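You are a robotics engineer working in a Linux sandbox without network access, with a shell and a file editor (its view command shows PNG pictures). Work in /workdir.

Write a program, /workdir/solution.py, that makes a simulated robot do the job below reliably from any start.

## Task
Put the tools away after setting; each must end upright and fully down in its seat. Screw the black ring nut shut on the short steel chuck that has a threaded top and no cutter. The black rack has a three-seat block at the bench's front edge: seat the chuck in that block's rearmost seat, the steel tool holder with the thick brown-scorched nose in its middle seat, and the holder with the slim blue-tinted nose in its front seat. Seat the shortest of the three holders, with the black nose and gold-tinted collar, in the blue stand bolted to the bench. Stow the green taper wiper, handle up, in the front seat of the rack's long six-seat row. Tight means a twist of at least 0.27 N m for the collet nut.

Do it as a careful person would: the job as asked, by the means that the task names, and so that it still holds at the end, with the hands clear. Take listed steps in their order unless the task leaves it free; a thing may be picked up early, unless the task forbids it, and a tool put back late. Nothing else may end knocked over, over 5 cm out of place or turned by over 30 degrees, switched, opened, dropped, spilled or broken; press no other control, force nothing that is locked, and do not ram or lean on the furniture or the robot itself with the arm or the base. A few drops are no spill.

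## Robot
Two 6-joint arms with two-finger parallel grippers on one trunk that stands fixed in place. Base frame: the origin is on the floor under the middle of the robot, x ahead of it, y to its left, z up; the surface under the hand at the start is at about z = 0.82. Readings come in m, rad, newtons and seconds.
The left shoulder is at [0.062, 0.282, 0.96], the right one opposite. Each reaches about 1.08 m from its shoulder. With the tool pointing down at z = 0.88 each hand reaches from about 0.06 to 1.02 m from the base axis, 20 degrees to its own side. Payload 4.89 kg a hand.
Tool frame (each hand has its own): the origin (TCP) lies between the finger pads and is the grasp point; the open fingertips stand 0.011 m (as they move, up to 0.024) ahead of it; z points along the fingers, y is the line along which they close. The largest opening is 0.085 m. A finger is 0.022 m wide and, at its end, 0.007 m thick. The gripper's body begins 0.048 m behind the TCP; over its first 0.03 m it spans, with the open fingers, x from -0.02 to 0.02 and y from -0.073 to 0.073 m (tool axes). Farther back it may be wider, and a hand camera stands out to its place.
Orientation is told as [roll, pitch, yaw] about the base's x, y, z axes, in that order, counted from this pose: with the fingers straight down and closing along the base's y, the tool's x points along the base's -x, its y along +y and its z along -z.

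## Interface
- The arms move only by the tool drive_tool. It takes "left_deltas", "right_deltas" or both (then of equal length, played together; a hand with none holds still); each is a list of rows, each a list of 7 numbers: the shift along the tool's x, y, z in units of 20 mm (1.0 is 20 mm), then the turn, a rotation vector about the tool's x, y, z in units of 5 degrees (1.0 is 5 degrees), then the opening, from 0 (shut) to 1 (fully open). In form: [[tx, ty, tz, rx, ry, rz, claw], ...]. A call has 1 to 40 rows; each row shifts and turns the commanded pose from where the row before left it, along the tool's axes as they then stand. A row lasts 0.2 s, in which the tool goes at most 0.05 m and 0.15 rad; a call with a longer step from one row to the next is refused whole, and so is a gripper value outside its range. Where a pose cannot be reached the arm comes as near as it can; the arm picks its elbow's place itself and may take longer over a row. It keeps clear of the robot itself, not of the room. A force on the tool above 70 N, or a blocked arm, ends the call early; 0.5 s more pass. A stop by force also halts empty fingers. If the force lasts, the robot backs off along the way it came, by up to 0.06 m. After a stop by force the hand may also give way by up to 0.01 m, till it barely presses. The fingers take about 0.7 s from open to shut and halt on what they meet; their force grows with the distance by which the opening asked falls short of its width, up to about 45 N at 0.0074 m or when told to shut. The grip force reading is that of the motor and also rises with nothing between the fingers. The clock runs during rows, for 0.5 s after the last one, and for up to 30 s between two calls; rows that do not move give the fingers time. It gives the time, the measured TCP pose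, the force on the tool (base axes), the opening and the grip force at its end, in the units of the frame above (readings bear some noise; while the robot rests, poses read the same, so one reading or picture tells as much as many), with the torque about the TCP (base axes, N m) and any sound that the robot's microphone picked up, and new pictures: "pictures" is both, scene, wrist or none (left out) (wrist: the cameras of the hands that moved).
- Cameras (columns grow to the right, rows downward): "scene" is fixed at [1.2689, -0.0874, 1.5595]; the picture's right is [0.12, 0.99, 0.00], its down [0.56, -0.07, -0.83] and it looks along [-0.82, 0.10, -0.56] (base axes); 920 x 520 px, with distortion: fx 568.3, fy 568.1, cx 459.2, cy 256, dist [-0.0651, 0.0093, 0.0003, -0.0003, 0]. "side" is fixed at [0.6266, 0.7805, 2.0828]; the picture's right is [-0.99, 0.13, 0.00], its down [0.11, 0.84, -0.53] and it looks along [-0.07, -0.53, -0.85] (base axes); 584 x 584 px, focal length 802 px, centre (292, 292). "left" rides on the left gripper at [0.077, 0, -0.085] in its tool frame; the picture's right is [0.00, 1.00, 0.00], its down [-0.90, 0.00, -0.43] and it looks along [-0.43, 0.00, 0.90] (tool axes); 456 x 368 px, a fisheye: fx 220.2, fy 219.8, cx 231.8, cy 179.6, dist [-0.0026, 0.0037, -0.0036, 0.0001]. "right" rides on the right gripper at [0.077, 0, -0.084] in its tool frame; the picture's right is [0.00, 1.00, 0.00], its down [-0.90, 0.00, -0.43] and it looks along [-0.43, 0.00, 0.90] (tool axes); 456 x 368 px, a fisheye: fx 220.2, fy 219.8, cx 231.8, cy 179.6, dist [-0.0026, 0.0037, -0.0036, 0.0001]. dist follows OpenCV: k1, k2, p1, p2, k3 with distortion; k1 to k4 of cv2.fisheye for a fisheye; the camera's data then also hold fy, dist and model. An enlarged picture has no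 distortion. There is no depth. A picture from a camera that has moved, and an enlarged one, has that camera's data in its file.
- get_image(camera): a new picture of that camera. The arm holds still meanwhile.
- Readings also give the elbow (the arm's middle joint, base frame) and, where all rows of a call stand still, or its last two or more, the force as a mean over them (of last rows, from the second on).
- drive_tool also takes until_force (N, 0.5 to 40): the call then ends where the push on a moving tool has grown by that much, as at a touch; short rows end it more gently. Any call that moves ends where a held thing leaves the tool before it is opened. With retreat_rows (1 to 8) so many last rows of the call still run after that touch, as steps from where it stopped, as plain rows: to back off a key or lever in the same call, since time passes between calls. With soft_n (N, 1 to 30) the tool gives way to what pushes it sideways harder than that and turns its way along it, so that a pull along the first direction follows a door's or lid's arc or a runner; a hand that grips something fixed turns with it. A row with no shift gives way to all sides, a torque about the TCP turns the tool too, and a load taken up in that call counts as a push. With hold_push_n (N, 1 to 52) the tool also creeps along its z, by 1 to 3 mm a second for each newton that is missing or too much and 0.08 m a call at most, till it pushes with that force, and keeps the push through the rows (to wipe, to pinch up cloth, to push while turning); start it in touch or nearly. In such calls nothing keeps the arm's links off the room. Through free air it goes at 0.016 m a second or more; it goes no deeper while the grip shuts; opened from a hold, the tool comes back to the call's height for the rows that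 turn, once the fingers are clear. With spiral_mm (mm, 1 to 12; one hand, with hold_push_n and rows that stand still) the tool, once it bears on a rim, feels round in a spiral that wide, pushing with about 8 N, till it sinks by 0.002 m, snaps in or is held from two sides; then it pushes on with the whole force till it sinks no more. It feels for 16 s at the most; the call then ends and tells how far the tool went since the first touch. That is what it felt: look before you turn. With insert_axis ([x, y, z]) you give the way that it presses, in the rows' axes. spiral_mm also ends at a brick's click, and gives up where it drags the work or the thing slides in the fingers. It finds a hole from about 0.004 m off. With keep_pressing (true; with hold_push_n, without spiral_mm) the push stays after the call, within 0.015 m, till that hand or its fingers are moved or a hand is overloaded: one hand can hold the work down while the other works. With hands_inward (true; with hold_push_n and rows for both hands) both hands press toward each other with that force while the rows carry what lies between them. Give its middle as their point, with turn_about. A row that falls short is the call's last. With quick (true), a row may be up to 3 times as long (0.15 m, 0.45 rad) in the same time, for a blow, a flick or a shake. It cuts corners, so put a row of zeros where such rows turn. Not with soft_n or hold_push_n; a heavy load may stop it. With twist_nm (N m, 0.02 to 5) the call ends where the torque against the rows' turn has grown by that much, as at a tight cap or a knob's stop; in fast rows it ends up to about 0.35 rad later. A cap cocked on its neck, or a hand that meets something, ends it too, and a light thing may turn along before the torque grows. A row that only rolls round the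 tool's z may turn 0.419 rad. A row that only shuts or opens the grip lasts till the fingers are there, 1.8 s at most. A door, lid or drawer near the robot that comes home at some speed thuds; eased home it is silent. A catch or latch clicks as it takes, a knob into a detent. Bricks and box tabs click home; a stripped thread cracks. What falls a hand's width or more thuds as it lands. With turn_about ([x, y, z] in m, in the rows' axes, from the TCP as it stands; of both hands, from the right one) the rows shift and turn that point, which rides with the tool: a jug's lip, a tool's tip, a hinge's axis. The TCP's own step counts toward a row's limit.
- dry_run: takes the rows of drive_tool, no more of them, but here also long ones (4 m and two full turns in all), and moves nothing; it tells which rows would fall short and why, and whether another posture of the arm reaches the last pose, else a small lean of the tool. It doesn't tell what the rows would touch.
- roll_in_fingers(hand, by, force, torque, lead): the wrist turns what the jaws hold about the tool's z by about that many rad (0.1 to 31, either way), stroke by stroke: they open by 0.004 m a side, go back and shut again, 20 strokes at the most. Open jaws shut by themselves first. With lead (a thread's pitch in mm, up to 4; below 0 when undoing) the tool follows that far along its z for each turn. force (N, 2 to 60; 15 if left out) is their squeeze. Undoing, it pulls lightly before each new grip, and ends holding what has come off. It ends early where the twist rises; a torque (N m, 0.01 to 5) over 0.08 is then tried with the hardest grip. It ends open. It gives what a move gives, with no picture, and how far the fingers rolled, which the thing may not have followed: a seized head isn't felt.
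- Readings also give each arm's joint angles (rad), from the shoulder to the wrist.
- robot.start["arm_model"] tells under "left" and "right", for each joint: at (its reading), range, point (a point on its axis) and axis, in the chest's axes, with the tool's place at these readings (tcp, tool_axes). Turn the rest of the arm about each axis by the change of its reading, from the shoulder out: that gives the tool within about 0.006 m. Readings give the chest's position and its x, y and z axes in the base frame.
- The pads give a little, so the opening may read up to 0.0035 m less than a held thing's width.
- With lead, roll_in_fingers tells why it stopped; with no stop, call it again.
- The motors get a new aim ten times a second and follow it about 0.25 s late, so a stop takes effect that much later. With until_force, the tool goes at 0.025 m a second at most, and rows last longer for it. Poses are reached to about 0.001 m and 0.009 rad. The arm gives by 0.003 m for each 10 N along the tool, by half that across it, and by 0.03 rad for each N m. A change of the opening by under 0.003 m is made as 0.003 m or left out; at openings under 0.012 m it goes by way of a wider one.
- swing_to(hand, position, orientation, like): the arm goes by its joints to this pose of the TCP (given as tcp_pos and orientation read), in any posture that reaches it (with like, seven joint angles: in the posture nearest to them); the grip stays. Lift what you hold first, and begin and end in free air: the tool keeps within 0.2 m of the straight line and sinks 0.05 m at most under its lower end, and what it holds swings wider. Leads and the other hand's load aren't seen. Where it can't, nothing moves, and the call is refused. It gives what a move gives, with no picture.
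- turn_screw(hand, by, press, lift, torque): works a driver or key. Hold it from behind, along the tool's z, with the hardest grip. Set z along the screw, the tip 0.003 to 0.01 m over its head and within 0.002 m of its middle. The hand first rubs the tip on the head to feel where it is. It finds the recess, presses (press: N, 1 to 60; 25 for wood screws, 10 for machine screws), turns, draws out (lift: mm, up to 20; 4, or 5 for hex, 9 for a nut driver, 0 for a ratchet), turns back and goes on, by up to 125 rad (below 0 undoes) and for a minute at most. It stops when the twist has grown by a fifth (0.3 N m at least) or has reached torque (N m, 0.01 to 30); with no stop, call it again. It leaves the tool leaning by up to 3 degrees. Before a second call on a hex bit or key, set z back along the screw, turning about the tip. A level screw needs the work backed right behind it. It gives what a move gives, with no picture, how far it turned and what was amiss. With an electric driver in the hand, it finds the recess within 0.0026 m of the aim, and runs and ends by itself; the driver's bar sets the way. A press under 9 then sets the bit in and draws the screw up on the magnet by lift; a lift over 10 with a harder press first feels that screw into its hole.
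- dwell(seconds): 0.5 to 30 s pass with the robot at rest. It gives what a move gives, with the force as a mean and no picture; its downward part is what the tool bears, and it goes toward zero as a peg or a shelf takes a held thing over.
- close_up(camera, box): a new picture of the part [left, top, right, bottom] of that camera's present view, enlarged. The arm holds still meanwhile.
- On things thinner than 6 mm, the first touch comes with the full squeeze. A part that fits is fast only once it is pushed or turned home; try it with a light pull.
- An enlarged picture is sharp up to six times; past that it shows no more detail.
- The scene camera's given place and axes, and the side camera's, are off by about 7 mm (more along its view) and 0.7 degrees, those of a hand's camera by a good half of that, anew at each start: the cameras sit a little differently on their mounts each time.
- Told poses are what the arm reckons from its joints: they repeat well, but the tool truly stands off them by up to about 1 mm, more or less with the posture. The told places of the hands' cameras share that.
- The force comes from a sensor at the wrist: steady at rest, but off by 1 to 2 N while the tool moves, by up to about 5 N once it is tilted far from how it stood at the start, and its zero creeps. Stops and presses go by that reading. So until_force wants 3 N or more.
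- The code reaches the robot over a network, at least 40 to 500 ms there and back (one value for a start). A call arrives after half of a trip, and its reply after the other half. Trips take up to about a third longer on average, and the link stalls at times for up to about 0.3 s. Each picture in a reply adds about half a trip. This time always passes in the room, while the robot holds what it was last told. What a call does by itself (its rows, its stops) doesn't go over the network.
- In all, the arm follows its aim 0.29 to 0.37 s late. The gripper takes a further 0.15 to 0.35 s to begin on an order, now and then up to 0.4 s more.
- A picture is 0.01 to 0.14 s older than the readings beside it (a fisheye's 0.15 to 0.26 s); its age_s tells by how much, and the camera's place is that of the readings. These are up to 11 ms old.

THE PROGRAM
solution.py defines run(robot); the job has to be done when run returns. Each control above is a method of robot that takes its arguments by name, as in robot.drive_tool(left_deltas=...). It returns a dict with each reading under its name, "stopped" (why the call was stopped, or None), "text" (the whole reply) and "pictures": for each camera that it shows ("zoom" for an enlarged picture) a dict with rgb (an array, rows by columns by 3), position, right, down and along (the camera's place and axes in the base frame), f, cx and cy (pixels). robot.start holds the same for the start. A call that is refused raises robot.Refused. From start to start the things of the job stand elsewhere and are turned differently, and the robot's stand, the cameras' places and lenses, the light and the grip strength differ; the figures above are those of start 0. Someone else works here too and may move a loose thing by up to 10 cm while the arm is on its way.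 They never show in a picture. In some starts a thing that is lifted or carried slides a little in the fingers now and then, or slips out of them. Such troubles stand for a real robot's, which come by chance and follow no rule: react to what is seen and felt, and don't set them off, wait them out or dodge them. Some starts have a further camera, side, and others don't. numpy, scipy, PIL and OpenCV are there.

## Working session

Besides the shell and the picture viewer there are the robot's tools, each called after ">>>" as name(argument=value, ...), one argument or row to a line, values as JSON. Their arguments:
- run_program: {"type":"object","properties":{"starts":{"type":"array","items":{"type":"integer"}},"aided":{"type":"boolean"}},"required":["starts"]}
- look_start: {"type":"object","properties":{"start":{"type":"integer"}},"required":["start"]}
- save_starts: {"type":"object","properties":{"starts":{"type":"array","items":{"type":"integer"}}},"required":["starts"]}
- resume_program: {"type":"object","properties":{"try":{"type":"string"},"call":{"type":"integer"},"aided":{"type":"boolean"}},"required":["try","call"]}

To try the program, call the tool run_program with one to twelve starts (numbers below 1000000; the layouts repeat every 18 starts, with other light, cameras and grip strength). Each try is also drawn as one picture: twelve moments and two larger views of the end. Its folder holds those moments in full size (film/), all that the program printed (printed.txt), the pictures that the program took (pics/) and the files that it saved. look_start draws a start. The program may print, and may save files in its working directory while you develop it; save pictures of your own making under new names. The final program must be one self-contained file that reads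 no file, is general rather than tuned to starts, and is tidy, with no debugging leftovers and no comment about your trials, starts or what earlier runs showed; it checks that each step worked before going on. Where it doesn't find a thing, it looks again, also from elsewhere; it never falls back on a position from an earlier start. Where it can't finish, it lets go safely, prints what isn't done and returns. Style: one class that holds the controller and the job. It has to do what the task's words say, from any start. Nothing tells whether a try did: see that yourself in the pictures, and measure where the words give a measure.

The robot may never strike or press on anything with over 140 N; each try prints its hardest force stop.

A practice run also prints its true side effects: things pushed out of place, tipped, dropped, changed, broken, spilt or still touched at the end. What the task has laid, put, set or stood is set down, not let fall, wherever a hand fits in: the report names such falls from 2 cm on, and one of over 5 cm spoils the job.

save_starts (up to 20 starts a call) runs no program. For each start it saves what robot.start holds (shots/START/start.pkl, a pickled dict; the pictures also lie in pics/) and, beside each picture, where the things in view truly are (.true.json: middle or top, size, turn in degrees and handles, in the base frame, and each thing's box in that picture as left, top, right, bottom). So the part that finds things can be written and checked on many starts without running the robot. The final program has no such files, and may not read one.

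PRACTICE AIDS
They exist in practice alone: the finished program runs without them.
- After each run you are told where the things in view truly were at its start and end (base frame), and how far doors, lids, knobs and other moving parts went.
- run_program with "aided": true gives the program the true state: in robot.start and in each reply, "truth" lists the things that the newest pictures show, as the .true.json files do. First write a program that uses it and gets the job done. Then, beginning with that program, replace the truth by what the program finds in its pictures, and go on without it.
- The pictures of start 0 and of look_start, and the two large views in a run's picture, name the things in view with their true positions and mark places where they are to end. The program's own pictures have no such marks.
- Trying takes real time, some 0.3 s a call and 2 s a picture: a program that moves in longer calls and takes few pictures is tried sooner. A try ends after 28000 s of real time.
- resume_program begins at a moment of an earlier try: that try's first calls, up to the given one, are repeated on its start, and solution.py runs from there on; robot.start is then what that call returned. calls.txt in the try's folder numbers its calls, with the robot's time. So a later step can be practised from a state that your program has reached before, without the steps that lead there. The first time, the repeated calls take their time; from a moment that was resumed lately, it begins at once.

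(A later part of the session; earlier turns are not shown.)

```bash
cd /workdir; cat src/d_*.py
```

```text
# ---------------------------------------------------------------- the things of the job

SHANK = [(0, 0), (0, 22.8), (32, 24)]
FLANGE = [(32.4, 31.4), (45.7, 31.5), (49, 27.4), (51.2, 27.4), (53.8, 31), (58, 30.9)]
NECK = [(58, 24), (60.5, 21), (81.7, 21)]
SECTIONS = {
    'seat': [(-0.6, 25.35), (-0.6, 38.75), (0, 38.75), (0, 25.35)],
    'stand': [(-33.5, 26.9), (-33.5, 40), (0, 40), (0, 26.9)],
    'nut': [(0, 20.3), (0, 24.6), (18.5, 24.8), (22.2, 21.9), (22.2, 12.3), (18, 12.3), (18, 20.3)],
    'bare chuck': [(32.4, 0)] + FLANGE + NECK + [(83, 19.4), (98, 19.5), (98, 15.8), (60, 12), (60, 0)],
    'chuck': SHANK + FLANGE + NECK + [(83, 21), (83, 24.6), (101.5, 24.8), (105.2, 21.9), (105.2, 12.3),
                                      (60, 12), (60, 0)],
    'brown': SHANK + FLANGE + [(66, 17.7), (122, 13.3), (122, 7.6), (174, 7.6), (174, 0)],
    'blue': SHANK + FLANGE + [(58, 25.5), (65, 15.6), (138, 9.8), (138, 5.6), (185, 5.6), (185, 0)],
    'black': SHANK + FLANGE + [(58, 29.6), (67.3, 17), (103.5, 14.9), (103.5, 5.9), (154, 5.9), (154, 0)],
    'wiper': [(0, 0), (0, 22), (30, 25), (30, 29.7), (37, 29.8), (42, 11.7), (81, 10.6), (85.5, 16.7), (101, 16),
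              (104.5, 14.2), (107, 8), (107, 0)]}
# Marks that tell the things apart: (colour, height, radius) in mm, the most telling first.
MARKS = {
    'nut': [('dark', 15, 24), ('dark', 8, 24), ('dark', 19, -19), ('steel', 3, 40), ('steel', 19, -42)],
    'chuck': [('dark', 96, 24), ('dark', 88, 24), ('steel', 70, 21), ('steel', 47, 30), ('steel', 38, 31)],
    'bare chuck': [('blue', 15, 40), ('blue', 30, 38), ('steel', 70, 21), ('steel', 90, 19)],
    'brown': [('brown', 97, 15), ('dark', 150, 7), ('dark', 132, 7), ('dark', 166, 7), ('steel', 70, 17)],
    'blue': [('blue', 130, 10), ('dark', 152, 5), ('dark', 175, 5), ('steel', 98, 13), ('steel', 75, 15)],
    'black': [('dark', 92, 15), ('dark', 128, 5), ('dark', 80, 16), ('dark', 146, 5), ('steel', 47, 30)],
    'wiper': [('green', 94, 16), ('green', 60, 11), ('green', 39, 22)]}
GLINT = (0.35, 0.1)     # what a lesser mark still counts where a reflection hides its colour: lying, standing
SHAPES = {name: turned(section) for name, section in SECTIONS.items()}


def find_rings(view):
    """Middles of the white seat rings that a view shows on the rack's black top."""
    points = grid(view.origin - 0.45, view.origin + 0.45, 0.004, RACK_TOP)
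    pixels = project(view, points)
    free = sample(view.free, pixels) > 0.5
    bright = sample(view.log.mean(2), pixels)
    rims, surrounds = (np.array([np.roll(image, np.round(radius / 0.004 * heading(angle)[:2]).astype(int), (0, 1))
                                 for angle in np.arange(16) * np.pi / 8])
                       for image, radius in ((bright, 0.033), (bright + 5 * ~free, 0.046)))
    dullness = np.percentile(bright[free], 99) - np.sort(rims, axis=0)[3]
    scores = np.sort(rims - surrounds, axis=0)[3:8].mean(0) - np.maximum(dullness - 0.3, 0)
    points, scores = points[scores > 0.3], scores[scores > 0.3]
    return points[best_spots(points, scores, 12, 0.06)]


def merged(found):
    """One middle for each ring, from the rings that several views gave."""
    points = np.vstack(found)
    together = np.linalg.norm(points[:, None] - points, axis=2) < 0.025
    return np.array([np.median(points[together[i]], axis=0)
                     for i in best_spots(points, together.sum(1).astype(float), 12, 0.05)]).reshape(-1, 3)


def calibrate(views):
    """The error of a hand camera's mount and the seats' middles, from views of the rack out of many poses."""
    found = [find_rings(view) for view in views]
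    rings = merged(found)
    pairs = [(view, i) for view, seen in zip(views, found) for i, ring in enumerate(rings)
             if (np.linalg.norm(seen - ring, axis=1) < 0.025).any()]

    def layout(x):
        for view in views:
            remount(view, x[:6])
        return [(view, SHAPES['seat'], np.r_[x[7 + 2 * i:9 + 2 * i], x[6]], UP) for view, i in pairs]

    x = np.r_[np.zeros(6), RACK_TOP, rings[:, :2].ravel()]
    spread = np.r_[[0.004] * 3, [0.01] * 3, 0.002, [0.01] * 2 * len(rings)]
    for reaches in ((14, 8, 4), (3, 2)):
        if len(pairs) < 8:
            return np.zeros(6), np.zeros((0, 3))
        x, matched, visible = fit(layout, x, spread, reaches)
        pairs = [pair for pair, good in zip(pairs, matched > 0.55 * visible) if good]
    layout(x)
    return x[:6], np.array([[*x[7 + 2 * i:9 + 2 * i], x[6]] for i in {i for _, i in pairs}]).reshape(-1, 3)


def seat_rows(rings):
    """The rings as rows, each from its front seat backward, from the robot's right to its left."""
    rows = []
    for ring in sorted(rings, key=lambda ring: ring[0]):
        row = next((row for row in rows if abs(ring[1] - row[-1][1]) < 0.035), None)
        if row is None:
            rows.append([ring])
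        elif ring[0] - row[-1][0] < 0.15:
            row.append(ring)
    return sorted((row for row in rows if len(row) > 1), key=lambda row: row[0][1])


def colour_scores(views, name, feet, axes):
    scores, live = np.ones(len(feet)), np.arange(len(feet))
    for i, mark in enumerate(MARKS[name]):
        least = np.interp(np.abs(axes[live, 2]), (0.3, 0.9), GLINT) if i else 0
        scores[live] *= np.maximum(colour_match(views, mark, feet[live], axes[live]), least)
        live = live[scores[live] > 0.02]
    scores[scores <= 0.02] = 0
    return scores ** (1 / len(MARKS[name]))


def placed(views, name, foot, axis, spread, reaches=(5, 3, 2)):
    """A thing's place, fitted to the views from a first guess; spread is (sideways, in height, in tilt)."""
    across = unit(np.cross(axis, [0.6, 0.8, 0] if abs(axis[2]) > 0.7 else UP))
    middle = SHAPES[name].height / 2

    def place(x):
        leaning = unit(axis + x[3] * across + x[4] * np.cross(axis, across))
        return foot + x[:3] + middle * (axis - leaning), leaning

    x, matched, visible = fit(lambda x: [(view, SHAPES[name], *place(x)) for view in views], np.zeros(5),
                              np.take(spread, [0, 0, 1, 2, 2]), reaches)
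    foot, axis = place(x)
    return SimpleNamespace(name=name, foot=foot, axis=axis, views=views, edges=matched.sum() / (visible.sum() + 20))


def search(views, name, feet, axes, spread, others=()):
    """The best fitting of many possible places of a thing, with a score from 0 to 1; None if no colours agree.

    Places that these other things take up are left out.
    """
    colours = colour_scores(views, name, feet, axes)
    middles = feet + axes * SHAPES[name].height / 2
    for other in others:
        colours *= np.linalg.norm(middles - core_of(other)[:, None], axis=2).min(0) > 0.027
    best = np.argsort(-colours)[:15000]
    best = best[colours[best] > 0]
    feet, axes = feet[best], axes[best]
    scores = colours[best] * rough_scores(views, SHAPES[name], feet, axes) if len(best) else np.zeros(0)
    found = [placed(views, name, feet[i], axes[i], spread, reaches)
             for i in best_spots(np.c_[feet, axes * 0.05], scores, 5, 0.012) for reaches in ((5, 3, 2), (10, 6, 3, 2))]
    for thing in found:
        thing.score = thing.edges * colour_scores(views, name, thing.foot[None], thing.axis[None])[0]
    return max(found, key=lambda thing: thing.score, default=None)


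def leaning_axes(tilts, step):
    """Axes that lean from upright by these degrees, toward every side in steps of so many degrees."""
    return np.array([np.sin(tilt * DEG) * heading(turn * DEG) + np.cos(tilt * DEG) * UP
                     for tilt in tilts for turn in np.arange(0, 360, step if tilt < 180 else 360)])


def standing_places(points, perches):
    """Feet and axes of the ways in which a thing may stand on the points, or sit on the perches, also askew."""
    around = grid([-0.018] * 2, [0.018] * 2, 0.003, 0).reshape(-1, 1, 3)
    upright = np.vstack([points, *(perches + around)])
    wedged = np.vstack(perches + grid([-0.008] * 2, [0.008] * 2, 0.004, -0.006).reshape(-1, 1, 3))
    askew = leaning_axes((10, 20, 30), 15)
    return (np.vstack([upright, np.repeat(wedged, len(askew), 0)]),
            np.vstack([UP + 0 * upright, np.tile(askew, (len(wedged), 1))]))


def fallen_places(views, name, points):
    """Feet and axes of the ways in which a thing may lie on the points where its colour and many edges show."""
    axes = leaning_axes((90, 180) if name == 'nut' else (72, 81, 90, 99), 6)
    colour, height, _ = MARKS[name][0]
    marks = height / 1000 * axes + drop_to(name, axes)[:, None] * UP
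    levels = np.linspace(marks[:, 2].min(), marks[:, 2].max(), 4)[:, None, None] * UP
    likely = mean_over(views, [cv2.morphologyEx(view.colours[colour], cv2.MORPH_CLOSE, np.ones((7, 7)))
                               for view in views], points + levels).max(0)
    points = points[np.argsort(-likely)[:min(5000, (likely > 0.3).sum())]]
    feet = (points[:, None] + marks * UP - height / 1000 * axes).reshape(-1, 3)
    axes = np.tile(axes, (len(points), 1))
    busy = sum(mean_over(views, [view.busy for view in views], feet + share * SHAPES[name].height * axes)
               for share in (0.1, 0.3, 0.55, 0.85))
    best = np.argsort(-busy)[:100000]
    return feet[best], axes[best]


def at_rest(thing):
    """Fits a thing anew, as resting exactly on the bench if it seems to; the nut is tried both ways round."""
    name, steep = thing.name, abs(thing.axis[2]) > np.cos(8 * DEG)
    fits = []
    for sign in (1, -1) if name == 'nut' else (1,):
        axis, spread = sign * thing.axis, (0.003, 0.003, 0.03)
        middle = middle_of(thing)
        if abs(height_over_bench(thing)) < 0.006:
            axis, spread = (np.sign(axis[2]) * UP, (0.003, 1e-5, 1e-5)) if steep else (axis, (0.003, 1e-5, 0.03))
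            middle[2] = BENCH + drop_to(name, axis) + axis[2] * SHAPES[name].height / 2
        fits.append(placed(thing.views, name, middle - axis * SHAPES[name].height / 2, axis, spread))
    return max(fits, key=lambda thing: thing.edges)


def carve(views, cells, top=0.4):
    """How high something stands on each cell of the bench: up to where some view first sees bare bench past it."""
    heights = np.zeros(len(cells))
    live = np.arange(len(cells))
    for z in np.arange(0.005, top, 0.01):
        clear = np.zeros(len(live))
        for view in views:
            clear += sample(view.bare, project(view, cells[live] + z * UP))
        live = live[clear < 0.9]
        heights[live] = z + 0.005
    return heights


def width_at(name, height):
    """The opening of fingers that grip a thing at this height."""
    section = SHAPES[name].section
    outside = section[:section[:, 0].argmax() + 1]
    return 2 * np.interp(np.add.outer(height, np.linspace(-0.013, 0.007, 11)), *outside.T).max(-1)


def middle_of(thing):
    return thing.foot + thing.axis * SHAPES[thing.name].height / 2


def core_of(thing):
    return chain(thing.foot, thing.foot + thing.axis * SHAPES[thing.name].height, 8)


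def drop_to(name, axes):
    """How far the body's lowest point lies under its foot point, for each of these axes."""
    height, radius = SHAPES[name].section.T
    rise = axes[..., 2:]
    return (radius * np.sqrt(np.maximum(1 - rise ** 2, 0)) - height * rise).max(-1)


def height_over_bench(thing):
    return thing.foot[2] - drop_to(thing.name, thing.axis) - BENCH


def skin(name, foot, axis):
    """Points about 8 mm apart on a thing's surface."""
    across = unit(np.cross(axis, [0.6, 0.8, 0] if abs(axis[2]) > 0.7 else UP))
    section = SHAPES[name].section
    points = []
    for a, b in zip(section, section[1:]):
        for height, radius in chain(a, b, int(np.linalg.norm(b - a) / 0.008) + 2)[1:]:
            ring = heading(np.linspace(0, 2 * np.pi, int(radius * 800) + 1, False))
            points.append(foot + (radius * ring + height * UP) @ [across, np.cross(axis, across), axis])
    return np.vstack(points)


def lean_of(axis):
    """The shortest turn from upright to this axis, as a rotation vector."""
    return unit(np.cross(UP, axis) + [1e-9, 0, 0]) * np.arccos(np.clip(axis[2], -1, 1))
```

```bash
cd /workdir; sed -n 1,270p src/e_*.py
```

```text
# ---------------------------------------------------------------- the job

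HOLDERS = ('brown', 'blue', 'black')
ORDER = ('chuck', *HOLDERS, 'wiper')
WORDS = {'nut': 'the collet nut', 'bare chuck': 'the chuck', 'chuck': 'the chuck', 'brown': 'the brown-nosed holder',
         'blue': 'the blue-nosed holder', 'black': 'the black-nosed holder', 'wiper': 'the taper wiper'}
# Where an upright thing is gripped: height over its foot (m), and the leans of the tool (degrees) that clear its top.
GRIPS = {'nut': (0.024, [0]), 'chuck': (0.084, [0, 15, 30]), 'brown': (0.100, [45]), 'blue': (0.117, [45]),
         'black': (0.084, [45]), 'wiper': (0.090, [0, 15, 30, 45])}
# Where a fallen thing is gripped to stand it up: height over its foot (m), and leans of the tool from its axis
# (below 0 with the camera toward its top). The long holders are taken above their centre of mass, so that they
# swing toward upright if they swing.
EITHER_WAY = [45, 53, -45, -53]
RIGHTING = {'nut': (0.017, EITHER_WAY), 'chuck': (0.047, EITHER_WAY), 'brown': (0.088, [55, 65, 75]),
            'blue': (0.088, [55, 65, 75]), 'black': (0.047, EITHER_WAY), 'wiper': (0.093, EITHER_WAY)}
# How far short of a fallen thing's axis the tool stops, and the heights at which to shift it, the best first.
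FALLEN_GRIPS = {'nut': (0.01, [0.017]), 'wiper': (0.006, [0.093, 0.062, 0.034, 0.012]),
                'chuck': (0, [0.047, 0.014, 0.094]), **dict.fromkeys(HOLDERS, (0.003, [0.047, 0.014, 0.088, 0.1]))}
# The rack as boxes, from the bench under its front seat: seat blocks, frame, and two legs with their feet.
RACK = [((-0.05, -0.044, 0.09), (0.7, 0.2, 0.2185)), ((-0.06, -0.052, 0.072), (0.7, 0.2, 0.105)),
        ((-0.052, -0.052, 0), (-0.008, -0.008, 0.07)), ((-0.068, -0.068, 0), (0.006, 0.006, 0.008)),
        ((0.388, -0.052, 0), (0.432, -0.008, 0.07)), ((0.372, -0.068, 0), (0.446, 0.006, 0.008))]
PARKED = {'left': tool_pose([0.35, 0.58, 1.33], 0), 'right': tool_pose([0.3, -0.52, 1.27], 0)}
STANDOFF = 0.1                              # from how far the hand comes in along its fingers
SEAT_DEPTH = 0.031
STAND_TOP = BENCH + 0.044
NUT_ON_THREAD, NUT_SHUT = 0.086, 0.083      # the nut's foot over the chuck's, before and after screwing
FINGERTIPS = 0.0235                         # how far nearly shut fingers stand ahead of the TCP
TIGHT_ENOUGH, TIGHT = 0.31, 0.39            # N m: the least that is accepted, and the aim; 0.27 is asked for
FREE, CARRY, CREEP = (0.042, 0.14), (0.022, 0.08), (0.004, 0.03)        # metres and radians a row
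SWUNG = 55 * DEG                            # how far a holder that is lifted on its side may swing in the fingers
NO_GRIP = (np.inf, None, None, None)
FOUND, SURE = 0.22, 0.32                    # scores of a fit to the pictures
TRIES = 14


class ToolStower:
    """Drives the robot and does the job. A step that fails raises RuntimeError and is tried again from a new look."""

    def __init__(self, robot):
        self.robot = robot
        self.mishaps = (RuntimeError, ValueError, robot.Refused)
        self.state = robot.start
        self.arms = {hand: arm_of(self.state['arm_model'][hand], self.state['chest position']) for hand in HANDS}
        self.hand = 'right'             # the hand at work; the other one is parked
        self.other_arm = {hand: cKDTree(posture(self.arms[other], PARKED[other][None])[2][0, :, :3])
                          for hand, other in zip(HANDS, HANDS[::-1])}
        self.claw = dict.fromkeys(HANDS, 1.)
        self.mount = dict.fromkeys(HANDS, np.zeros(6))
        self.held = None                # the gripped thing, with its place in the tool frame
        self.things = {}                # name -> place of the things that are not in the hand
        self.lost = {}                  # name -> where a thing left the fingers
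        self.snags = {hand: [] for hand in HANDS}       # poses in which a hand got stuck
        self.seats = {}                 # name -> middle of the rim of the seat that it belongs in
        self.turned = None              # how far the nut has been turned since it was set on the thread
        self.front = None               # the rack's front seat, from which the work area is measured out
        self.cells = self.heights = np.zeros(0)
        self.fixtures = np.zeros((1, 3))
        self.obstacles = cKDTree(self.fixtures)

    # ------------------------------------------------------------ readings

    @property
    def arm(self):
        return self.arms[self.hand]

    @property
    def pose(self):
        return self.unwound(np.r_[self.state[self.hand + '_tcp_pos'], self.state[self.hand + '_orientation']])

    @property
    def gap(self):
        return self.state[self.hand + '_finger_gap']

    @property
    def lift_force(self):
        return self.state[self.hand + '_contact_force'][2]

    @property
    def twist(self):
        return self.state[self.hand + '_wrist_torque'][2]

    def unwound(self, pose):
        """The pose with its yaw counted the way round that the wrist can turn."""
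        azimuth = posture(self.arm, pose[None])[0][0]
        return np.r_[pose[:5], azimuth + wrap(pose[5] - azimuth)]

    def held_thing(self, pose=None):
        """The gripped thing's place in the base frame, with the hand at this pose or where it is."""
        pose = self.pose if pose is None else pose
        axes = tool_axes(pose)
        return SimpleNamespace(name=self.held.name, foot=pose[:3] + axes @ self.held.foot, axis=axes @ self.held.axis)

    def note_held(self, thing):
        """Notes how a thing sits in the fingers."""
        axes = tool_axes(self.pose)
        self.held = SimpleNamespace(name=thing.name, foot=(thing.foot - self.pose[:3]) @ axes, axis=thing.axis @ axes,
                                    gap=self.gap)

    def pose_holding(self, point, turn=0., up=None):
        """The pose that sets the gripped thing on a point, turned about the vertical.

        The thing is upright, unless another direction of the tool frame is given that is to point up.
        """
        up = self.held.axis if up is None else up
        rise = self.held.axis @ up
        depth = drop_to(self.held.name, rise * UP) + rise * SHAPES[self.held.name].height / 2
        axes = tool_axes(self.pose)
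        axes = (Rotation.from_rotvec(turn * UP) * Rotation.from_rotvec(-lean_of(axes @ up))).as_matrix() @ axes
        return pose_of(point + depth * UP - axes @ middle_of(self.held), axes)

    # ------------------------------------------------------------ keeping clear

    def map_obstacles(self):
        """Gathers the rack, the clutter on the bench and the job's things into one cloud of points."""
        levels = np.arange(0.005, 0.4, 0.01)
        core = cv2.erode(self.heights, np.ones((3, 3)))
        heights = np.where(core > 0.03, cv2.dilate(self.heights, np.ones((3, 3))) + 0.015, core).ravel()
        clutter = (self.cells.reshape(-1, 1, 3) + levels[:, None] * UP)[levels < heights[:, None]]
        things = [skin(thing.name, thing.foot, thing.axis) for thing in self.things.values()]
        self.obstacles = cKDTree(np.vstack([self.fixtures, clutter, *things]))

    def room(self, poses, gap=None, hand=None, loaded=True):
        """For each pose: how far (m, up to 0.04) each part of arm, hand and load stays from all that is known."""
        spheres = hand_spheres(self.claw[self.hand] * MAX_GAP if gap is None else gap)
        if self.held and loaded:
            load = skin(self.held.name, self.held.foot, self.held.axis)[::5]
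            spheres = np.vstack([hand_spheres(self.gap), np.c_[load, np.zeros(len(load))]])
        hand = hand or self.hand
        _, spare, links = posture(self.arms[hand], poses)
        centres = np.hstack([poses[:, None, :3] + spheres[:, :3] @ tool_axes(poses).transpose(0, 2, 1), links[..., :3]])
        distance = np.minimum.reduce([self.obstacles.query(centres, distance_upper_bound=0.11)[0],
                                      self.other_arm[hand].query(centres, distance_upper_bound=0.22)[0] - 0.105,
                                      centres[..., 2] - BENCH + 0.002])
        room = np.minimum(distance - np.r_[spheres[:, 3], links[0, :, 3]], 0.04)
        return np.where(spare[:, None] < 0, -1, room), spare

    def awkwardness(self, poses, gap=None, hand=None, loaded=False):
        """A cost for each pose that grows near obstacles and near the arm's limits; infinite if it can't be taken."""
        room, spare = self.room(poses, gap, hand, loaded)
        tight = ramp(room, 0.03, 0) ** 3
        cost = 4 * tight.max(1) + 0.1 * tight.sum(1) + 2 * ramp(spare, 0.05, 0) + ramp(spare, 0.2, 0)
        return np.where(room.min(1) < 0.001, np.inf, cost + 8 * self.near_snags(poses, hand))

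    def snagged(self, why):
        """Notes the hand's pose as one to keep away from; gives the error to raise."""
        self.snags[self.hand].append(self.pose)
        return RuntimeError(why)

    def near_snags(self, poses, hand=None):
        snags = np.reshape(self.snags[hand or self.hand], (-1, 1, 6))
        return ramp(apart(poses, snags), 0.1, 0.03).sum(0)

    def route(self, goal):
        """The corners of the shortest of some simple ways to the goal that keeps clear."""
        start = self.pose
        ways = [] if self.held else [[start, goal]]
        for rise, pull in product((0, 0.02, 0.05, 0.08, 0.12, 0.16, 0.22, 0.3), (0, 0.06, 0.15)):
            top = max(start[2], goal[2]) + rise
            first, last = (shifted(np.r_[end[:2], top, end[3:]], pull * unit((self.arm.base - end[:3]) * [1, 1, 0]))
                           for end in (start, goal))
            ways += [[start, first, last, goal], [start, first, goal]] + [[start, last, goal]] * (not self.held)

        def length(way):
            """A load is best lifted straight up."""
            steps = np.diff(way, axis=0)[:, :3]
            return np.linalg.norm(steps, axis=1).sum() + 3 * bool(self.held) * np.linalg.norm(steps[0, :2])

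        best, least = None, np.inf
        for way in sorted(ways, key=length):
            poses = np.vstack([start] + [between(a, b, 0.015, 0.15) for a, b in zip(way, way[1:])])
            room = self.room(poses)[0].min(1)
            wanted = np.minimum.reduce([np.full(len(poses), 0.025)] + [
                room[end] + 0.1 * np.linalg.norm(poses[:, :3] - poses[end, :3], axis=1) - 0.002 for end in (0, -1)])
            snags = self.near_snags(poses)
            lack = max((wanted - room).max(), 0.02 * (snags.max() - max(snags[0], snags[-1]) - 0.5))
            if lack <= 0:
                return way[1:]
            if lack < least and room[1:].min() > min(room[0], 0.003) - 0.002:
                best, least = way[1:], lack
        if best is None:
            raise RuntimeError('no clear way for the arm')
        return best

    # ------------------------------------------------------------ moving

    def drive(self, rows, **options):
        """Plays rows with the working hand; tells whether they were stopped."""
        for first in range(0, len(rows), 40):
            self.state = self.robot.drive_tool(**{self.hand + '_deltas': rows[first:first + 40]}, **options)
            if self.state['stopped']:
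                break
        if self.held and self.gap < self.held.gap - 0.005:
            raise RuntimeError(WORDS[self.held.name] + ' slipped in the fingers')
        return bool(self.state['stopped'])

    def still(self, count=1):
        return [[0., 0., 0., 0., 0., 0., self.claw[self.hand]]] * count

    def move(self, *corners, pace=None):
        """Goes straight from corner to corner, easing in and out. Where it gets stuck it goes back a little."""
        pace = pace or (CARRY if self.held else FREE)
        corners = [self.pose] + [self.unwound(corner) for corner in corners]
        for a, b in zip(corners, corners[1:]):
            if np.abs(b - a).max() < 1e-4:
                continue
            poses = np.vstack([a, between(a, b, *pace, ease=True)])
            if self.drive(rows_of(poses, self.claw[self.hand]) + self.still()) or apart(self.pose, b) > 0.03:
                mishap = self.snagged('the arm got stuck on its way')
                for back in poses[:max(apart(poses, self.pose).argmin(), 1)][:-4:-1]:
                    self.drive(rows_of(np.vstack([self.pose, between(self.pose, back, *CARRY)]), self.claw[self.hand]))
                raise mishap

    def settle(self, goal, error=0.001):
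        """Goes straight to a pose and takes up what error is left."""
        goal = self.unwound(goal)
        for _ in range(3):
            if np.linalg.norm((self.pose - goal) * [1, 1, 1, 0.1, 0.1, 0.05]) > error:
                self.move(goal)

    def travel(self, goal):
        self.move(*self.route(self.unwound(goal)))

    def feel(self, goal, force, pace=CREEP):
        """Creeps straight toward a pose; tells whether a touch ended the move."""
        poses = np.vstack([self.pose, between(self.pose, self.unwound(goal), *pace)])
        return self.drive(rows_of(poses, self.claw[self.hand]), until_force=force)

    def set_gap(self, gap):
        self.claw[self.hand] = float(min(gap / MAX_GAP, 1))
        if gap > 0:
            self.held = None
        self.drive(self.still())

    def take_hand(self, hand):
        if hand != self.hand:
            self.park()
            self.hand = hand

    def park(self):
        if np.linalg.norm(self.pose[:3] - PARKED[self.hand][:3]) > 0.02:
            self.travel(PARKED[self.hand])
        return True

    # ------------------------------------------------------------ looking

    def look(self):
        picture = self.robot.get_image(camera=self.hand)['pictures'][self.hand]
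        view = make_view(picture, self.pose, self.gap, self.mount[self.hand])
        if self.front is not None:
            read_colours(view, self.area(0.01, (-0.06, -0.8), (0.4, -0.1)))
        return view

    def area(self, step, low=(-0.1, -0.95), high=(0.6, -0.03)):
        """Points on the bench beside the rack."""
        return grid(self.front[:2] + low, self.front[:2] + high, step, BENCH).reshape(-1, 3)

    def look_from(self, pose):
        """A view from this pose, or from the nearest that the arm can take; none if there is no such."""
        inward = unit((self.arm.base - pose[:3]) * [1, 1, 0])
        poses = np.array([shifted(pose, pull * inward + rise * UP)
                          for rise in (0, 0.05, 0.1) for pull in (0, 0.02, 0.04, 0.07, 0.1, 0.14, 0.18, 0.23, -0.06)])
        room, spare = self.room(poses)
        good = (room.min(1) > 0.025) & (spare > 0.02)
        if not good.any():
            return []
        self.travel(poses[good.argmax()])
        return [self.look()]
```

```bash
cd /workdir; sed -n 271,520p src/e_*.py
```

```text
    def aimed(self, target, distance, turn, tilt):
        """The pose whose camera sees the target over the fingers; the turn is counted from the arm's direction."""
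        out = target - self.arm.base
        yaw = np.arctan2(out[1], out[0]) + turn * DEG
        axes = tool_axes(tool_pose(target, yaw, tilt * DEG))
        return tool_pose(target - axes @ (LENS + distance * unit(np.array([-0.2, 0, 1]))), yaw, tilt * DEG)

    def look_around(self, target, count=2, distance=0.3):
        """Views of a point from different sides, with the other hand if this one can't get them."""
        views = []
        for hand in sorted(HANDS, key=lambda hand: hand != self.hand):
            if len(views) == count:
                break
            self.take_hand(hand)
            poses = np.array([self.unwound(self.aimed(target, distance, turn, tilt))
                              for turn in range(-150, 151, 25) for tilt in (5, 20, 35, 50)])
            eyes = poses[:, :3] + tool_axes(poses) @ LENS
            sight = self.obstacles.query(target + chain(0.3, 0.9, 16)[:, None, None] * (eyes - target))[0].min(0)
            cost = self.awkwardness(poses) + 3 * ramp(sight, 0.035, 0.01) + np.abs(poses[:, 4] + 20 * DEG)
            while len(views) < count and np.isfinite(cost).any():
                best = np.argmin(cost + 0.3 * np.abs(poses[:, 5] - self.pose[5]))
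                self.travel(poses[best])
                views.append(self.look())
                cost = cost + 6 * ramp(np.linalg.norm(eyes - eyes[best], axis=1), 0.2, 0.05)
                cost[best] = np.inf
        self.carve(views)
        return views

    def overview(self, far=False):
        """Views of the whole work area, or of its far part."""
        self.take_hand('right')
        self.set_gap(MAX_GAP)
        stations = ([(0.2, -0.7, 20), (0.25, -0.42, 20), (0.22, -0.2, 25), (0.1, -0.3, 40)] if far else
                    [(0.1, -0.23, 0), (0.14, -0.43, 0), (0.12, -0.66, 0), (-0.07, -0.58, 20), (-0.07, -0.28, 20)])
        views = [view for x, y, tilt in stations
                 for view in self.look_from(tool_pose(self.front + [x, y, 0.17], 0, tilt * DEG))]
        self.carve(views)
        return views

    def carve(self, views):
        if self.heights.size and views:
            heights = carve(views, self.cells.reshape(-1, 3)).reshape(self.heights.shape)
            self.heights = np.minimum(self.heights, heights)

    def not_clutter(self, thing):
        """Takes one of the job's things out of the map of clutter."""
        reach = {'nut': 0.05, 'bare chuck': 0.09}.get(thing.name, 0.062)
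        self.heights[np.linalg.norm(self.cells[..., :2] - thing.foot[:2], axis=2) < reach] = 0

    def others(self, name):
        return [thing for other, thing in self.things.items() if other not in (name, 'bare chuck')]

    def find_upright(self, views, name, feet):
        thing = search(views, name, feet, UP + 0 * feet, (0.005, 1e-4, 1e-4))
        return thing if thing and thing.score > FOUND else None

    def find_anyhow(self, views, name, points, least=FOUND):
        """A thing that stands or lies on one of these points, or sits in or on a seat or on the chuck."""
        points = points[points[:, 0] > self.front[0] - 0.075]
        perches = [rim - depth * UP for rim in self.seats.values() for depth in (0, SEAT_DEPTH)]
        if name == 'nut':
            perches += [self.floor('black') + height * UP for height in (NUT_ON_THREAD, SHAPES['bare chuck'].height)]
        upright = search(views, name, *standing_places(points, perches), (0.005, 0.003, 0.05), self.others(name))
        if upright and upright.score > SURE and name != 'nut':
            return upright
        fallen = search(views, name, *fallen_places(views, name, points), (0.008, 0.008, 0.15), self.others(name))
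        best = max(filter(None, (upright, fallen)), key=lambda thing: thing.score, default=None)
        return best if best and best.score > least else None

    def by_rack(self, points, margin):
        return (points[..., 1] > self.front[1] - 0.052 - margin) & (points[..., 0] > self.front[0] - 0.06 - margin)

    def find_near(self, views, name, points):
        """Looks for a thing over these points of the bench: on the bench, under the rack, on low things or the rack."""
        raised = np.vstack([points + 0.013 * UP, points + 0.028 * UP,
                            points[self.by_rack(points, 0)] + (RACK_TOP - BENCH) * UP])
        return (self.find_anyhow(views, name, points)
                or self.find_anyhow([covered(view, self.fixtures) for view in views], name,
                                    points[self.by_rack(points, 0.1)])
                or self.find_anyhow(views, name, raised, SURE))

    def wider_looks(self):
        """Set after set of views in which to find a thing that is not where it was."""
        yield self.overview()
        for back in (0.08, 0.22):
            yield self.look_around(np.r_[self.front[:2] + [back, -0.02], BENCH + 0.03])
        yield self.overview(far=True)
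        yield self.look_around(self.front + [0.15, 0.08, 0])
        yield self.overview()

    def guesses(self, name):
        """Places at which to look for a thing from close by: where it was last, then what wider views suggest."""
        fell = name not in self.things
        if not fell:
            yield middle_of(self.things[name])
        elif name in self.lost:
            yield self.lost[name]
        for views in filter(None, self.wider_looks()):
            self.follow_others(views, name, fell)
            for x in (-0.1, 0.25):
                tiles = (self.area(0.004, (x, y), (x + 0.35, y + 0.3)) for y in (-0.95, -0.65, -0.35, -0.05))
                found = filter(None, (self.find_near(views, name, tile) for tile in tiles))
                yield from map(middle_of, sorted(found, key=lambda thing: -thing.score))

    def locate(self, name):
        """Finds a thing from close by. A doubtful sight of a fallen one counts only if there is no better anywhere."""
        fell = name not in self.things
        doubtful = {}
        for near in self.guesses(name):
            for _ in range(3):
                views = self.look_around(near)
                points = grid(near - 0.17, near + 0.17, 0.003, BENCH).reshape(-1, 3)
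                found = views and self.find_near(views, name, points)
                if not found:
                    break
                if fell and name not in self.lost:
                    self.not_clutter(found)
                thing = self.things[name] = at_rest(found)
                self.follow_others(views, name, fell)
                if np.linalg.norm(middle_of(thing) - near) > 0.06:
                    near = middle_of(thing)
                elif fell and thing.axis[2] < 0.9 and found.score < SURE:
                    doubtful[found.score] = thing
                    break
                else:
                    return thing
        if not doubtful:
            self.things.pop(name, None)
            raise LookupError(WORDS[name] + ' was not found')
        self.things[name] = doubtful[max(doubtful)]
        self.map_obstacles()
        return self.things[name]

    def follow_others(self, views, name, fell):
        """Notes where the other loose things in these views are now; one that fell may have knocked them over."""
        for other, thing in self.things.items():
            if other != name and thing.foot[2] < BENCH + 0.005 and thing.axis[2] > 0.9:
                feet = grid(thing.foot - 0.12, thing.foot + 0.12, 0.004, BENCH).reshape(-1, 3)
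                now = self.find_upright(views, other, feet) or fell and self.find_anyhow(views, other, feet)
                if now and now.score > 1.3 * FOUND and np.linalg.norm(now.foot - thing.foot) > 0.008:
                    self.things[other] = now
        self.map_obstacles()

    def look_at_held(self, sway=20 * DEG):
        """Measures how the gripped thing sits in the fingers now, if it has swung by up to the sway; gives the view."""
        view = self.look()
        thing, grip, closing = self.held_thing(), self.pose[:3], tool_axes(self.pose)[:, 1]
        shape, across = SHAPES[thing.name], np.cross(closing, thing.axis)
        height = (grip - thing.foot) @ thing.axis
        slides = np.arange(-0.09, 0.011, 0.001)
        misfit = np.abs(width_at(thing.name, height - slides) - self.gap)
        slides = slides[(misfit < misfit.min() + 0.005) & (height - slides < shape.height + 0.022)]
        slide, swing = (part.ravel() for part in np.meshgrid(slides, np.arange(-sway, sway, 0.6 * DEG)))

        def place(slide, swing, aside=0., offset=0., roll=0.):
            turn = Rotation.from_rotvec(np.multiply.outer(swing, closing) + roll * across)
            foot = turn.apply(thing.foot - grip + np.multiply.outer(slide, thing.axis))
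            return grip + foot + aside * across + offset * closing, turn.apply(thing.axis)

        feet, axes = place(slide, swing)
        scores = rough_scores([view], shape, feet, axes) - np.abs(slide) - 0.07 * np.abs(swing) / sway
        results = []
        for i in best_spots(feet, scores, 5, 0.003):
            x, matched, visible = fit(lambda x: [(view, shape, *place(*x))], [slide[i], swing[i], 0, 0, 0],
                                      [0.004, 0.05, 0.001, 0.0006, 0.006], (6, 3, 2))
            results.append((matched[0] / (visible[0] + 20) - abs(x[0]) - 0.07 * abs(x[1]) / sway, *x))
        score, *x = max(results)
        if score > 0.12:
            thing.foot, thing.axis = place(*x)
        self.note_held(thing)
        return view

    # ------------------------------------------------------------ learning the bench

    def find_rack(self):
        """A first idea of where the rack's front is."""
        start = self.robot.start
        views = [make_view(start['pictures'][hand], np.r_[start[hand + '_tcp_pos'], start[hand + '_orientation']],
                           MAX_GAP, self.mount[hand]) for hand in HANDS]
        self.take_hand('left')
        for x, y in ((0.55, 0.3), (0.55, 0.15), (0.55, 0.45), (0.4, 0.3), (0.7, 0.3)):
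            views += self.look_from(tool_pose([x, y, 1.32], 0))
            rows = seat_rows(merged([find_rings(view) for view in views]))
            if len(rows) > 1:
                return np.r_[min(rows[0][0][0], rows[1][0][0]), rows[0][0][1:]]
        raise RuntimeError('the rack was not found')

    def measure_rack(self, target, stations):
        """Calibrates the working hand's camera on the rack's rings; gives the short and the long row of seats."""
        views = []
        for further in (0, 0.05, 0.1):
            for turn, tilt, distance in stations:
                views += self.look_from(self.aimed(target + [further, 0, 0], distance + further, turn, tilt))
            self.mount[self.hand], rings = calibrate(views)
            rows = seat_rows(rings)
            if len(rows) > 1 and len(rows[0]) == 3 and abs(rows[0][0][0] - rows[1][0][0]) < 0.05:
                return views, rows[0], rows[1]
        raise RuntimeError("the rack's seats were not made out")

    def survey(self):
        """Finds the seats, the things of the job and whatever else stands on the bench."""
        front = self.find_rack()
        self.fixtures = grid(front - 0.06, front + [0.7, 0.22, 0], 0.015, RACK_TOP).reshape(-1, 3)
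        self.obstacles = cKDTree(self.fixtures)
        views, block, row = self.measure_rack(front + [0.09, 0.02, 0], [
            (0, 0, 0.3), (-110, 0, 0.24), (-60, 30, 0.28), (0, 40, 0.25), (50, -20, 0.28), (120, 0, 0.24)])
        self.seats = {'chuck': block[2], 'wiper': row[0]}
        self.take_hand('right')
        more, block, _ = self.measure_rack(block[0], [
            (120, 0, 0.26), (50, 10, 0.28), (0, 30, 0.3), (0, 45, 0.25), (-60, 25, 0.26), (-110, 0, 0.26)])
        self.seats.update(blue=block[0], brown=block[1])
        self.front = block[0]
        self.fixtures = np.vstack([solid(np.r_[self.front[:2], BENCH], *box) for box in RACK])
        self.obstacles = cKDTree(self.fixtures)
        views = [read_colours(view, self.area(0.01)) for view in views + more]

        seen = []
        for far in (False, True, False):
            seen = seen[-5:] + self.overview(far)
            views += seen
            for name in {'bare chuck', 'nut', 'wiper', *HOLDERS} - set(self.things):
                sunk = STAND_TOP - SEAT_DEPTH - BENCH if name == 'bare chuck' else 0
                thing = self.find_upright(seen, name, self.area(0.004) + sunk * UP)
                if thing:
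                    self.things[name] = thing
            if len(self.things) == 6:
                break
        if 'bare chuck' not in self.things:
            raise RuntimeError('the stand with the chuck was not found')
        stand = self.seats['black'] = np.r_[self.things['bare chuck'].foot[:2], STAND_TOP]
        plate = grid(stand - 0.056, stand + 0.056, 0.008, BENCH + 0.014).reshape(-1, 3)
        self.fixtures = np.vstack([self.fixtures, plate, skin('stand', stand, UP)])

        self.cells = grid(self.front[:2] - [0.07, 1], self.front[:2] + [0.6, -0.05], 0.01, BENCH)
        self.heights = np.full(self.cells.shape[:2], 0.4)
        self.carve(views)
        for thing in self.things.values():
            self.not_clutter(thing)
        self.map_obstacles()
        return True
```

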